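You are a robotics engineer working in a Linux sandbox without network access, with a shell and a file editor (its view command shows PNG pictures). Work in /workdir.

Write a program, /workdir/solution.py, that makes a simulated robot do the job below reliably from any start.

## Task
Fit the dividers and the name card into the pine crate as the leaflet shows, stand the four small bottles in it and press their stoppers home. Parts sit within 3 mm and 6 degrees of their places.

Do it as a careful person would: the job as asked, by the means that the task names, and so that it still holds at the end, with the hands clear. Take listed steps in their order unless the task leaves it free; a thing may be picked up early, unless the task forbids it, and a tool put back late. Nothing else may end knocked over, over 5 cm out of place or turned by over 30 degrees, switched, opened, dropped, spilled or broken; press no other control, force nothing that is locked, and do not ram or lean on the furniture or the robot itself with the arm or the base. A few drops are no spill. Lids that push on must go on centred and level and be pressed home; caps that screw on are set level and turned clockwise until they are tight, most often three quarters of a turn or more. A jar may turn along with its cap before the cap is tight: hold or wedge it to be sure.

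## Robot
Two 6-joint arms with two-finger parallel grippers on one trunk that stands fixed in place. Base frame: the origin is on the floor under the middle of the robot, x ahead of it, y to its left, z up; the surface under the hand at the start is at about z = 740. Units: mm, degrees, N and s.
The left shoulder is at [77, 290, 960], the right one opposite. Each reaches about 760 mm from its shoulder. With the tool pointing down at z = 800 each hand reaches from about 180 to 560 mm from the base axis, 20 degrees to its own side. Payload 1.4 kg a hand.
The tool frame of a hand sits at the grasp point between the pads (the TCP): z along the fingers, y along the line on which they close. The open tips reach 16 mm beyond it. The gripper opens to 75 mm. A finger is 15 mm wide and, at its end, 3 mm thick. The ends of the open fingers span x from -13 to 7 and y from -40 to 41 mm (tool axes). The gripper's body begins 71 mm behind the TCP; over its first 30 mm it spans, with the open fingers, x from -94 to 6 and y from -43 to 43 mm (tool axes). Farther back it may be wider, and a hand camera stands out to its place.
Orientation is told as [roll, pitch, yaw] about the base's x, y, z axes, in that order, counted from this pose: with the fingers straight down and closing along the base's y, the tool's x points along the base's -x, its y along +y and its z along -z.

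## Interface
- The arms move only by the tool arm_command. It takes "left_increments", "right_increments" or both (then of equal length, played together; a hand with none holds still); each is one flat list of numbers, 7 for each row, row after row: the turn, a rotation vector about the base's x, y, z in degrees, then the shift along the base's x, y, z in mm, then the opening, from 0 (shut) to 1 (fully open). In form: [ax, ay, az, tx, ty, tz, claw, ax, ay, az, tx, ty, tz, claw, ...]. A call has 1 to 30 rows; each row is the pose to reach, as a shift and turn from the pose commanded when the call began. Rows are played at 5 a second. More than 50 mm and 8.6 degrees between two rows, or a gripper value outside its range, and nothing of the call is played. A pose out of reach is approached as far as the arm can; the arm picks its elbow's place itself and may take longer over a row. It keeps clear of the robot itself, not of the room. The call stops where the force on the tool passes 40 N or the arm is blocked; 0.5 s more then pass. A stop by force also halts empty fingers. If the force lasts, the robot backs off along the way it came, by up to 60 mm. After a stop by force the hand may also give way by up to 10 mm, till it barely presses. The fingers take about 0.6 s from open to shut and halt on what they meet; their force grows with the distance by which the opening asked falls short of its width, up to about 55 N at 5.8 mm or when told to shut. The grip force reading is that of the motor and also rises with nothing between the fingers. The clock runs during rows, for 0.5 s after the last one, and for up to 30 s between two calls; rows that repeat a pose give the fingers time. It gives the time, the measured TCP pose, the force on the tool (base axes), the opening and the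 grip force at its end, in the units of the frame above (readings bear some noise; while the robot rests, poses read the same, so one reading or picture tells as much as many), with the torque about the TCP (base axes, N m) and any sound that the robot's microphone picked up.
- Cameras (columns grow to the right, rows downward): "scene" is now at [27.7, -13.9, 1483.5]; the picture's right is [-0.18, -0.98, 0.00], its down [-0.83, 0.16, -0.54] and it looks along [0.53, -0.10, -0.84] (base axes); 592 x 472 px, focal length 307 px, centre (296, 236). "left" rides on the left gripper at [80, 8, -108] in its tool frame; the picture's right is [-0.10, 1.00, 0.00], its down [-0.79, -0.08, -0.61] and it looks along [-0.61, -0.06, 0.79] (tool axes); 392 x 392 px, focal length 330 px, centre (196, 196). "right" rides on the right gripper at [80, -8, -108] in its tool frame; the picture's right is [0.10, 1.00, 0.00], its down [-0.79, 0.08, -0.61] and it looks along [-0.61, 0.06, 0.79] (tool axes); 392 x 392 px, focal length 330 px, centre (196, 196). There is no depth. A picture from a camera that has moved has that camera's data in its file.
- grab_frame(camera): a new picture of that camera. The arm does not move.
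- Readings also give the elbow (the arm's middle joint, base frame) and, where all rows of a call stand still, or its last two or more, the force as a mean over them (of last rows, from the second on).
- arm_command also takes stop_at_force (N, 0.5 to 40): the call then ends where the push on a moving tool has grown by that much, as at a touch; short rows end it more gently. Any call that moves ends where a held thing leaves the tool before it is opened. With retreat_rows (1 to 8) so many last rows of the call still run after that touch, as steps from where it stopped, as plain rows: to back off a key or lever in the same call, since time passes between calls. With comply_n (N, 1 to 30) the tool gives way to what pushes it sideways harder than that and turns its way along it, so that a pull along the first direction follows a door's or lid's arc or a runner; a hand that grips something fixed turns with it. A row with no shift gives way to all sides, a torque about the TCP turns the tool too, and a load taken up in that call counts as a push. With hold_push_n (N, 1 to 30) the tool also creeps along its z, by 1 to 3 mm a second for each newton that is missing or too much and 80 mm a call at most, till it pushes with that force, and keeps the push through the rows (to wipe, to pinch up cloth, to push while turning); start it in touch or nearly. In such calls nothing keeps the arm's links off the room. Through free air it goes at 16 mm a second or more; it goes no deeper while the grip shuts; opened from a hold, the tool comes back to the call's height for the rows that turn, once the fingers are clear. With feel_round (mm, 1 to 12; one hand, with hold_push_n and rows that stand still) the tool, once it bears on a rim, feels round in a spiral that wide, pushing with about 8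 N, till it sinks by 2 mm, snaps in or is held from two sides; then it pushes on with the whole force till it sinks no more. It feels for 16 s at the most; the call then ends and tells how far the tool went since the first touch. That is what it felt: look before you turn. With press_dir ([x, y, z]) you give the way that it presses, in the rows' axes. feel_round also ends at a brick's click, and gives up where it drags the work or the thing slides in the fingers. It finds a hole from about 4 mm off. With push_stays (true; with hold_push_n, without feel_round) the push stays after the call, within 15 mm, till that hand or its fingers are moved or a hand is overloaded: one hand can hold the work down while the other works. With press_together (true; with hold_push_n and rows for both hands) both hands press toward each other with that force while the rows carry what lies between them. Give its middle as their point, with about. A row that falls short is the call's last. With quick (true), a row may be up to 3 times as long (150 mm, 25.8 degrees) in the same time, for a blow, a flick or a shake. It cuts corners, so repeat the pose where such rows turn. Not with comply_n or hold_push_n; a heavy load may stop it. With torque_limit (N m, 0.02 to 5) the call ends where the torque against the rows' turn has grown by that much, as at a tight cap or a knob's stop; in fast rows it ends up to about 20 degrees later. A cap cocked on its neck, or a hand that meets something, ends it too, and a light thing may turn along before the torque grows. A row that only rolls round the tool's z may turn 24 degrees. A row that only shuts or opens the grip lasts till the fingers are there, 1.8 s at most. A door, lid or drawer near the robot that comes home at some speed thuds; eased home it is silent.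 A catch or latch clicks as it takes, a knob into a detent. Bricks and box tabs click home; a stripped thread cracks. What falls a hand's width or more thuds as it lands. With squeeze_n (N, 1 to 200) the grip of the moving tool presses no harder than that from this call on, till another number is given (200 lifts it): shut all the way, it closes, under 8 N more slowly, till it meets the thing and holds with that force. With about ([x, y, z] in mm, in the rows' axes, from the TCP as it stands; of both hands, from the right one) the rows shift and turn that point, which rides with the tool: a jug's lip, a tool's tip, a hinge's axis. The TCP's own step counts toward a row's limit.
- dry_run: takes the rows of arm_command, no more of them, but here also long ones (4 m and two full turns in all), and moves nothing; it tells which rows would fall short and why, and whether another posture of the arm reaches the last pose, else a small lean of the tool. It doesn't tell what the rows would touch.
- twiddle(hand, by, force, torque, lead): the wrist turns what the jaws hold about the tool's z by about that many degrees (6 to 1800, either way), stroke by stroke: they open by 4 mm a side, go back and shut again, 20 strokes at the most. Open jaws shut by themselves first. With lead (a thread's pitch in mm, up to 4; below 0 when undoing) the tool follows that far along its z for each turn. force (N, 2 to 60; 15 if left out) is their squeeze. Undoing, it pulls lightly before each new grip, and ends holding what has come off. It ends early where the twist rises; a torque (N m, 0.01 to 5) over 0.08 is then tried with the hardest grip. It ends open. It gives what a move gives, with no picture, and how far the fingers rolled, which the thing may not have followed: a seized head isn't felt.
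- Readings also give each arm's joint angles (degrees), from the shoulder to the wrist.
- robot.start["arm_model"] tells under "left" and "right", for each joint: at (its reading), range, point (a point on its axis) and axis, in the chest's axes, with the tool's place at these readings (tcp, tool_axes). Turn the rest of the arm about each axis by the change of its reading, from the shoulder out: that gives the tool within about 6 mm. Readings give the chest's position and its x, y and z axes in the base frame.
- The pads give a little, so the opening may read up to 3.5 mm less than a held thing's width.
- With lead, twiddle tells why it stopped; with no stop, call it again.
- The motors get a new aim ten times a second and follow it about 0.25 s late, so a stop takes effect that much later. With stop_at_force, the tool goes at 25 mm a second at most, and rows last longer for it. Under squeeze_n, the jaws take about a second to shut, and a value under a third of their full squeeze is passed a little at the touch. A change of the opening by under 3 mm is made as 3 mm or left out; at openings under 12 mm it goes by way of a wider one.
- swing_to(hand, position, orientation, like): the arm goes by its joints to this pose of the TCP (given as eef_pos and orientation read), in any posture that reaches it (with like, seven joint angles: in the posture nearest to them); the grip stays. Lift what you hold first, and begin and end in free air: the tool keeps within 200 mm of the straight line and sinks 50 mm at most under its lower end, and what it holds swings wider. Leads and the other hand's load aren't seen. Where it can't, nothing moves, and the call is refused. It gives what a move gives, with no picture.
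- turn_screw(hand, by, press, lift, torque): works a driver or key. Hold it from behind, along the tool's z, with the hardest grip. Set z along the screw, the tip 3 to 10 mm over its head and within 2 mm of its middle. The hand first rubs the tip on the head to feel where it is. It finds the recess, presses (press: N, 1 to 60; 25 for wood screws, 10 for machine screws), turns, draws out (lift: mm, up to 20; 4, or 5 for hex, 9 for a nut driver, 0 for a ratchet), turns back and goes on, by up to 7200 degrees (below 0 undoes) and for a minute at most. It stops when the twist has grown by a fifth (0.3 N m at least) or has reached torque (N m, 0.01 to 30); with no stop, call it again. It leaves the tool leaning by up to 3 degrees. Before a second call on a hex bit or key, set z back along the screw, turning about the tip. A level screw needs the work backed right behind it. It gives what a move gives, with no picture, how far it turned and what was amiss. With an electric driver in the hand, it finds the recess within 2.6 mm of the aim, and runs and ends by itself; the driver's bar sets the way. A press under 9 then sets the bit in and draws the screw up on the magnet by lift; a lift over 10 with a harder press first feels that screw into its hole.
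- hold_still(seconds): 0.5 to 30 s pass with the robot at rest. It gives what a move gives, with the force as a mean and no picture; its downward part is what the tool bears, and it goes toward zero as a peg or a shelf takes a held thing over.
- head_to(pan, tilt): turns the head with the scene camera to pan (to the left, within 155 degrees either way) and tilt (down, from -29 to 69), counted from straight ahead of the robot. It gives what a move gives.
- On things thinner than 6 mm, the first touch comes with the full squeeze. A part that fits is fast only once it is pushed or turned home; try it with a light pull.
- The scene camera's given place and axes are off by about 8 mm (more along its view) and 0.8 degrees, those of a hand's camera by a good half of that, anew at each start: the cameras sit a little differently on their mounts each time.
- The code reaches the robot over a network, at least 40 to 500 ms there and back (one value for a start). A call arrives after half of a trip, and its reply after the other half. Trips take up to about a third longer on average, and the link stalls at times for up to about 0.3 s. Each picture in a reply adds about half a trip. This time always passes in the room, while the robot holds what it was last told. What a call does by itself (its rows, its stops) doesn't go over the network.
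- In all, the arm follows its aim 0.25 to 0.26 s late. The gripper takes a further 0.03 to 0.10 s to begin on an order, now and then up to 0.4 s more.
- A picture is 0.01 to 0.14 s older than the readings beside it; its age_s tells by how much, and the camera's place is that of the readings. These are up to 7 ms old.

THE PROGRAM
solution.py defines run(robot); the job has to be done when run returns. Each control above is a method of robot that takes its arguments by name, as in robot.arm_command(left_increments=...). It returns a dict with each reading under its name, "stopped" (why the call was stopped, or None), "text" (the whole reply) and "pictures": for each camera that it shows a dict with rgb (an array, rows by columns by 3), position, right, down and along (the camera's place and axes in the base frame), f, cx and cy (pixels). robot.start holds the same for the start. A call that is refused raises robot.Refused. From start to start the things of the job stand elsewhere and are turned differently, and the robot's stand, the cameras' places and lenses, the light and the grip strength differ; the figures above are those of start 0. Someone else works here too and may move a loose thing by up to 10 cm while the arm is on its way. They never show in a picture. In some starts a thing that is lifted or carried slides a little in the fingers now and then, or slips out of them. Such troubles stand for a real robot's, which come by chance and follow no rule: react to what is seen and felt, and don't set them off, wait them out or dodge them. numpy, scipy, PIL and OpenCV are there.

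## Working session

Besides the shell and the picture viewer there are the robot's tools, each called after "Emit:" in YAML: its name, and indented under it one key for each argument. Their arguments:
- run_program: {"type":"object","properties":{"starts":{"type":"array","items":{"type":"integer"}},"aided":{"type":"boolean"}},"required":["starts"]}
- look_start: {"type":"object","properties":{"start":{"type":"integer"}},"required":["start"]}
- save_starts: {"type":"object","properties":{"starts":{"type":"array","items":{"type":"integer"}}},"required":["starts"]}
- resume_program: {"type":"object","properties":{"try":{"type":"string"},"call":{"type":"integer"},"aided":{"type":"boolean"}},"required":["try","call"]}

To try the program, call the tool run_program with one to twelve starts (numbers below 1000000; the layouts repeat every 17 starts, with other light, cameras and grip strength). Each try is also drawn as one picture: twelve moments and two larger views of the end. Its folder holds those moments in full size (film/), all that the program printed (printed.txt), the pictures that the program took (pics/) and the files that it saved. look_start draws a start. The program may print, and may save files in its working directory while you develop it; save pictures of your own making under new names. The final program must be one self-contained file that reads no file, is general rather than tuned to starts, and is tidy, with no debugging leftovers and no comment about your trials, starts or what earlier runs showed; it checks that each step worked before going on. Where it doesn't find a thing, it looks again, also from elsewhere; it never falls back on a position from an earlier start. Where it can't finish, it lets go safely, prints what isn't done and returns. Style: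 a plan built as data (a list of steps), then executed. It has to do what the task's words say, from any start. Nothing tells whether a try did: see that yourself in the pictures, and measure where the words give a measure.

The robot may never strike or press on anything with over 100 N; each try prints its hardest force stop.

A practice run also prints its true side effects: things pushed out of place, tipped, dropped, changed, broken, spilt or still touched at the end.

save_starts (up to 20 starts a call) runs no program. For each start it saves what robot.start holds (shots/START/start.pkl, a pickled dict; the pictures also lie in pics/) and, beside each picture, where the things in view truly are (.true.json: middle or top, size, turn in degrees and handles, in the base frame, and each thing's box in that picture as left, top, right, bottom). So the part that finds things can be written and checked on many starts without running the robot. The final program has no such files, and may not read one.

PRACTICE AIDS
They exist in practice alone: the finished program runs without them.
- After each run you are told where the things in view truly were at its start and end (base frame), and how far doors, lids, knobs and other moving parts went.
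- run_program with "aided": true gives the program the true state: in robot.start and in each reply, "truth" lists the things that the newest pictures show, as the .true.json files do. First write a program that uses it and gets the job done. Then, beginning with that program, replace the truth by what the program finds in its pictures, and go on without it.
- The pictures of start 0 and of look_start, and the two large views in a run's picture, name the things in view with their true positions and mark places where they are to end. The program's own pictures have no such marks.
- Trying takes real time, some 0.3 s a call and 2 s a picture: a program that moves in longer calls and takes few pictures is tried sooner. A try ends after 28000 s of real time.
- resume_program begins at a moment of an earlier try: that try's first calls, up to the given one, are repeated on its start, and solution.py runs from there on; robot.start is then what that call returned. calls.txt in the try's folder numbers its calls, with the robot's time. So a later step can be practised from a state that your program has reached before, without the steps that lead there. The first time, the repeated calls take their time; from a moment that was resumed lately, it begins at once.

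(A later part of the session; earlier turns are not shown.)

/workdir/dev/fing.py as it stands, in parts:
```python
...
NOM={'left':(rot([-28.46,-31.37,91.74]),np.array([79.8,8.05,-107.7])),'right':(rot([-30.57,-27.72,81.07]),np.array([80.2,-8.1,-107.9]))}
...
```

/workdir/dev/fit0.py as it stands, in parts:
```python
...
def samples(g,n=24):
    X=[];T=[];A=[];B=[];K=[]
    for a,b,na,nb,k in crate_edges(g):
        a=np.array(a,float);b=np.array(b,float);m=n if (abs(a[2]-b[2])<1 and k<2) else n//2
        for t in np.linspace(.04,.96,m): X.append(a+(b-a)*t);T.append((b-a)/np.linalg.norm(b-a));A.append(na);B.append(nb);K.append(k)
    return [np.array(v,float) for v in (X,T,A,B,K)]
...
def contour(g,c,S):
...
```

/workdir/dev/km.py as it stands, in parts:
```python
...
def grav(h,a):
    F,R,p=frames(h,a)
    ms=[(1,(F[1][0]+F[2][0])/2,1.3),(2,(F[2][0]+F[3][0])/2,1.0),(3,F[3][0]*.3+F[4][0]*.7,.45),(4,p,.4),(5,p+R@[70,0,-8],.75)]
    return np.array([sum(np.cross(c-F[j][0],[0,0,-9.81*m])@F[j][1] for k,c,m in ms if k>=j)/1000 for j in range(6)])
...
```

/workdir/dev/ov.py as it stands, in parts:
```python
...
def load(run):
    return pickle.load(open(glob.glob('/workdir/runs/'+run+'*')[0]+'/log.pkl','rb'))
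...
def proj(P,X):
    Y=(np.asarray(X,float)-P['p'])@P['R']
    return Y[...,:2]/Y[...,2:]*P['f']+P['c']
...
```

```bash
cd /workdir/dev; cat > km3.py <<'E'
from km import *
from fing import NOM
S=samples(g);G,Mo=pickle.load(open('fing.pkl','rb'))
ALL=[]
for run,s in (('005_start7',7),('005_start0',0),('005_start9',9),('005_start12',12)):
    log=load(run)
    for h in BASE:
        V=[P for P in D if P['run']==run and P['cam']==h and P['fit'] and P['fit']['frac']>.85]
        m=Mo[s,h];Rm=rot(m[:3])@NOM[h][0];pm=NOM[h][1]+m[3:]
        for P in V:
            o=P['read'];P['a']=ik(h,rpy(o[h+'_orientation']),np.array(o[h+'_eef_pos']));P['tau']=grav(h,P['a'])
            P['Y']=contour(g,P['fit']['Q']['p'],S)[0][P['fit']['idx']][::2]+P['C']
            P['lag']=ik(h,*log[P['i']][1]['cmd'][h])-P['a']
        def err(z,P):
            R,p=fk(h,P['a']+z[:6]+z[15:21]*P['tau']+z[21:27]*np.tanh(P['tau']/.05)+z[33:39]*np.tanh(P['lag']/.15))
            B=rot(z[27:30]);R=B@R;p=B@(p-BASE[h])+BASE[h]
            Q=dict(P,R=R@rot(z[6:9])@Rm,p=p+R@(pm+z[9:12])+z[12:15])
            return ((proj(Q,P['Y'])-P['fit']['uv'][::2])*P['fit']['n'][::2]).sum(1)
        print(run,h,len(V),np.mean([P['tau'] for P in V],0),np.std([P['tau'] for P in V],0))
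        for name,sg in [('base',[0,0,0,0,0]),('comp',[1,0,0,0,0]),('c+brot',[1,0,1,0,0]),('c+b+m',[1,0,1,1,0]),('c+b+bl',[1,1,1,0,0]),('c+b+lag',[1,0,1,0,1]),('all',[1,1,1,1,1])]:
            pri=np.r_[[3]*6,[.3*sg[3]]*3,[3*sg[3]]*3,[10]*3,np.array([.1,.2,.2,.5,.5,.5])*sg[0],[.5*sg[1]]*6,[1*sg[2]]*3,[0]*3,[.3*sg[4]]*6]
            on=pri>0
            def Z(y):
                z=np.zeros(39);z[on]=y*pri[on];return z
            r=least_squares(lambda y:np.r_[np.concatenate([err(Z(y),P) for P in V])/3,y],np.zeros(on.sum()),method='lm',xtol=1e-3,ftol=1e-3)
            z=Z(r.x);E=np.concatenate([err(z,P) for P in V])
            print('  ',name.ljust(8),'%.2f'%E.std(),end='')
        print('\n   ',z[:6],'mount',z[6:12],z[12:15],'\n    comp',z[15:21],'bl',z[21:27],'brot',z[27:30],'lag',z[33:])
E
time python3 km3.py
```

```text
005_start7 left 21 [0.   8.96 5.27 0.27 0.04 0.  ] [0.   2.4  0.19 0.3  0.14 0.01]
   base     1.21   comp     1.01   c+brot   0.96   c+b+m    0.95   c+b+bl   0.78   c+b+lag  0.78   all      0.63
    [ 0.5  -0.55  0.59  0.87 -1.5  -2.16] mount [ 0.04  0.   -0.03  0.38  0.26 -0.07] [ 7.46  2.19 -0.08] 
    comp [ 0.    0.07  0.08  0.39 -0.41 -0.  ] bl [ 0.   -0.02  0.02  0.08  0.27 -0.01] brot [ 0.29 -0.82  0.06] lag [-0.09  0.01  0.04  0.01  0.02 -0.02]
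005_start7 right 16 [ 0.   11.58  5.51  0.43 -0.09 -0.  ] [0.   0.7  0.18 0.15 0.11 0.01]
   base     1.31   comp     1.22   c+brot   1.22   c+b+m    1.08   c+b+bl   1.15   c+b+lag  0.85   all      0.67
    [ 0.11  0.95  0.87  2.37 -0.65  1.67] mount [-0.29  0.07  0.02  0.54 -0.13 -3.39] [ 8.58  0.16 -6.24] 
    comp [ 0.    0.04 -0.26  0.69 -0.12  0.01] bl [0.   0.03 0.02 0.08 0.17 0.18] brot [ 0.3  -1.4   0.01] lag [-0.14 -0.05  0.03  0.04  0.06 -0.08]
005_start0 left 20 [ 0.   10.12  5.38  0.23  0.08  0.  ] [0.   1.66 0.15 0.19 0.08 0.01]
   base     1.56   comp     1.33   c+brot   1.32   c+b+m    1.18   c+b+bl   1.21   c+b+lag  1.16   all      0.97
    [ 0.64  2.22 -1.08 -2.45  0.7   2.58] mount [-0.38  0.13  0.05 -0.21 -1.04 -3.53] [-18.05  -6.78  -0.08] 
    comp [ 0.    0.02 -0.17  1.07  0.2   0.02] bl [ 0.    0.06 -0.03  0.33  0.05  0.43] brot [-0.5  -1.06  0.07] lag [-0.13  0.03  0.04  0.04 -0.05  0.02]
005_start0 right 15 [ 0.   10.54  5.38  0.26 -0.14 -0.01] [0.   1.51 0.19 0.21 0.13 0.01]
   base     0.89   comp     0.75   c+brot   0.66   c+b+m    0.64   c+b+bl   0.64   c+b+lag  0.44   all      0.36
    [ 0.63  1.3  -0.51  0.51 -2.55  1.02] mount [-0.02 -0.11  0.01  1.13 -0.27 -1.08] [2.92 1.69 4.29] 
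    comp [ 0.   -0.01  0.08  0.24  0.17  0.01] bl [ 0.    0.04 -0.01  0.09  0.05  0.2 ] brot [-0.5  -0.66  0.07] lag [-0.08 -0.03 -0.    0.04  0.09  0.05]
005_start9 left 17 [0.   9.96 5.2  0.11 0.05 0.  ] [0.   1.37 0.11 0.21 0.1  0.01]
   base     1.29   comp     1.08   c+brot   0.92   c+b+m    0.86   c+b+bl   0.89   c+b+lag  0.84   all      0.76
    [-0.4  -1.4   1.04  2.89 -0.18  2.98] mount [ 0.17 -0.1   0.01  1.14  0.76 -0.2 ] [20.97 -1.08 -4.77] 
    comp [ 0.    0.11  0.13  0.35  0.28 -0.  ] bl [ 0.   -0.04  0.03 -0.02  0.19 -0.05] brot [ 0.62 -1.2  -0.04] lag [-0.07  0.07 -0.01 -0.02 -0.01 -0.21]
005_start9 right 15 [ 0.   10.43  5.33  0.18 -0.13 -0.  ] [0.   2.28 0.23 0.26 0.07 0.01]
   base     0.95   comp     0.87   c+brot   0.86   c+b+m    0.77   c+b+bl   0.81   c+b+lag  0.66   all      0.56
    [ 0.07  0.4  -1.57 -0.92 -0.55  0.26] mount [ 0.15  0.05 -0.    0.18  0.31 -3.62] [-7.88 -0.02 -2.04] 
    comp [ 0.    0.02  0.12  0.19  0.17 -0.01] bl [ 0.    0.01 -0.04  0.05 -0.09 -0.21] brot [-0.23 -0.16  0.01] lag [-0.11 -0.    0.01  0.04  0.01  0.01]
005_start12 left 18 [ 0.    8.17  5.16  0.29 -0.    0.  ] [0.   2.42 0.14 0.32 0.14 0.01]
   base     0.89   comp     0.88   c+brot   0.78   c+b+m    0.66   c+b+bl   0.76   c+b+lag  0.57   all      0.47
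    [ 0.37 -0.06  1.06  0.33  0.28 -2.54] mount [-0.18 -0.04 -0.02  0.24 -0.35 -2.39] [ 4.56 -2.08 -0.69] 
    comp [ 0.    0.03 -0.01  0.01 -0.01  0.01] bl [ 0.   -0.    0.03  0.05  0.04  0.11] brot [ 0.24 -0.69  0.04] lag [-0.05 -0.01  0.02  0.03  0.09 -0.06]
005_start12 right 15 [ 0.   10.65  5.6   0.52  0.08  0.  ] [0.   1.55 0.13 0.2  0.13 0.01]
   base     0.95   comp     0.88   c+brot   0.77   c+b+m    0.71   c+b+bl   0.77   c+b+lag  0.66   all      0.52
    [-0.14 -0.53  1.43  1.38  0.38 -0.9 ] mount [ 0.09 -0.02 -0.01  1.3  -0.14 -4.33] [11.38  1.85  0.14] 
    comp [ 0.    0.07 -0.01 -0.12  0.15  0.02] bl [ 0.   -0.01  0.04  0.04  0.05  0.42] brot [-0.32 -0.56 -0.02] lag [-0.17 -0.01  0.05  0.02 -0.01  0.19]
real	0m10.424s
user	0m9.895s
sys	0m0.261s
```

```bash
cd /workdir; python3 - <<'E'
import json,glob,pickle
for i in range(17):
    T={}
    for f in glob.glob(f'shots/{i}/pics/*.true.json'):
        d=json.load(open(f))
        d=d if isinstance(d,list) else d.get('things',d)
        for t in d: T[t['name'],tuple(t.get('centre') or t.get('top'))]=t
    s=f'{i}: '
    for (n,c),t in sorted(T.items()):
        if 'leaflet' in n or 'muslin' in n: s+=f"{n[:4]}{list(c)}{t['size']} "
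        elif 'board' in n: s+=f'BOARD{c[:2]} '
    s+='\n   B '+' '.join(f"{int(c[0])},{int(c[1])}{'L' if t['tilt']>20 else ''}" for (n,c),t in sorted(T.items()) if 'wine bottle' in n)
    s+='   S '+' '.join(f"{int(c[0])},{int(c[1])}{'L%d'%t['tilt'] if t['tilt']>20 else ''}" for (n,c),t in sorted(T.items()) if 'stopper' in n)
    print(s)
print(set(n for n,c in T)); print(list(T.values())[0])
E
```

```text
0: BOARD(485.0, 40.0) 
   B 329,-327 353,-196 363,12 617,-68   S 454,-141 488,-329 570,-337 580,-263
1: 
   B 407,69 590,-269 609,-189 646,8   S 386,-158 403,-395 421,-330 496,-97
2: BOARD(535.0, 140.0) 
   B 391,-381L 508,-92 579,-184 600,-100   S 482,-294 533,-301 591,-24 662,16
3: BOARD(435.0, 140.0) 
   B 305,-255 342,-130 509,-178 519,2   S 294,44 319,95 373,7 466,-278
4: BOARD(485.0, 140.0) 
   B 349,81 370,-299 515,-142 619,65   S 310,7L77 334,-132 592,-13
5: BOARD(435.0, 90.0) 
   B 298,-294 397,-79 498,-345 562,98   S 286,-184 300,-47 436,-142 552,-227
6: BOARD(485.0, 190.0) 
   B 347,-341L 349,179 580,-114 618,172   S 336,76 348,-21 366,-98 522,-278L180
7: BOARD(485.0, 90.0) 
   B 342,-9 352,-258 507,-298 531,-180   S 339,-137 353,-80 436,-305 575,-75
8: 
   B 384,-208 390,157 589,-202 654,-51   S 403,-34 423,-100 522,-302 604,-135
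9: BOARD(435.0, 40.0) 
   B 278,27 291,-310 490,-482L 491,-285   S 271,-379 322,-132 482,-103 533,-14
10: BOARD(435.0, 90.0) 
   B 281,11 316,-155 399,-441L 537,-137   S 455,-174 461,-47 518,-235 546,-78
11: BOARD(435.0, 190.0) 
   B 326,64 379,-51 482,41 527,-146   S 277,-85 309,-194 315,181 457,-241
12: BOARD(485.0, 140.0) 
   B 479,-74 542,-207 573,11 602,96   S 357,107 358,-117 413,-294 518,-300
13: BOARD(485.0, 40.0) 
   B 349,56 524,-196 600,-266 620,-92   S 332,-277 341,-177 380,-89 400,-399
14: BOARD(535.0, -10.0) 
   B 381,-319 409,-446 654,-252 662,-118   S 380,-253 455,-149 485,-242 585,-288
15: BOARD(535.0, 140.0) 
   B 398,-230 485,23 623,-236 659,128   S 399,37 419,-46 518,-81 616,-3
16: BOARD(435.0, 90.0) 
   B 277,75 286,-100 474,-430L 476,-218   S 282,-175 321,-346 389,-135 392,-306
{'cork stopper', 'short divider', 'long divider', 'name card', 'green work board', 'pine bottle crate', 'small rhubarb wine bottle'}
{'name': 'long divider', 'centre': [415.0, 320.0, 786.0], 'size': [132.0, 5.0, 74.0], 'yaw': -90.0, 'tilt': 0, 'foot_top_z': [749.0, 823.0], 'box': [356, 165, 392, 201]}
```

```bash
cd /workdir/dev; python3 - <<'E'
from ov import *
for run in ('005_start7','005_start0','005_start9','005_start12','006_start7'):
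    T={}
    for n,k,o in load(run):
        for t in o.get('truth') or []:
            if t['name'] not in ('cork stopper','short divider','long divider','name card','small rhubarb wine bottle'): T[t['name']]=t
    print(run)
    for t in T.values(): print('   ',t['name'],t.get('centre',t.get('top')),t['size'],t['yaw'],t['tilt'],t.get('foot_top_z'))
E
cd /workdir; python3 - <<'E'
import cv2,numpy as np
ims=[cv2.imread(f'/workdir/shots/{i}/pics/000_scene.png')[40:340,96:496] for i in range(17)]+[np.zeros((300,400,3),np.uint8)]*3
cv2.imwrite('/workdir/v/a.png',np.vstack([np.hstack(ims[r*5:r*5+5]) for r in range(4)]))
E
```

```text
005_start7
    pine bottle crate [480.0, 90.0, 784.0] [149.0, 141.0, 70.0] -90.0 0 [749.0, 819.0]
    green work board [485.0, 90.0, 752.0] [800.0, 320.0, 25.0] -90.0 0 [740.0, 765.0]
    crate leaflet [801.0, 27.0, 873.0] [420.0, 193.0, 265.0] -83.0 0 [740.0, 1005.0]Traceback (most recent call last):
  File "<stdin>", line 8, in <module>
KeyError: 'size'
```

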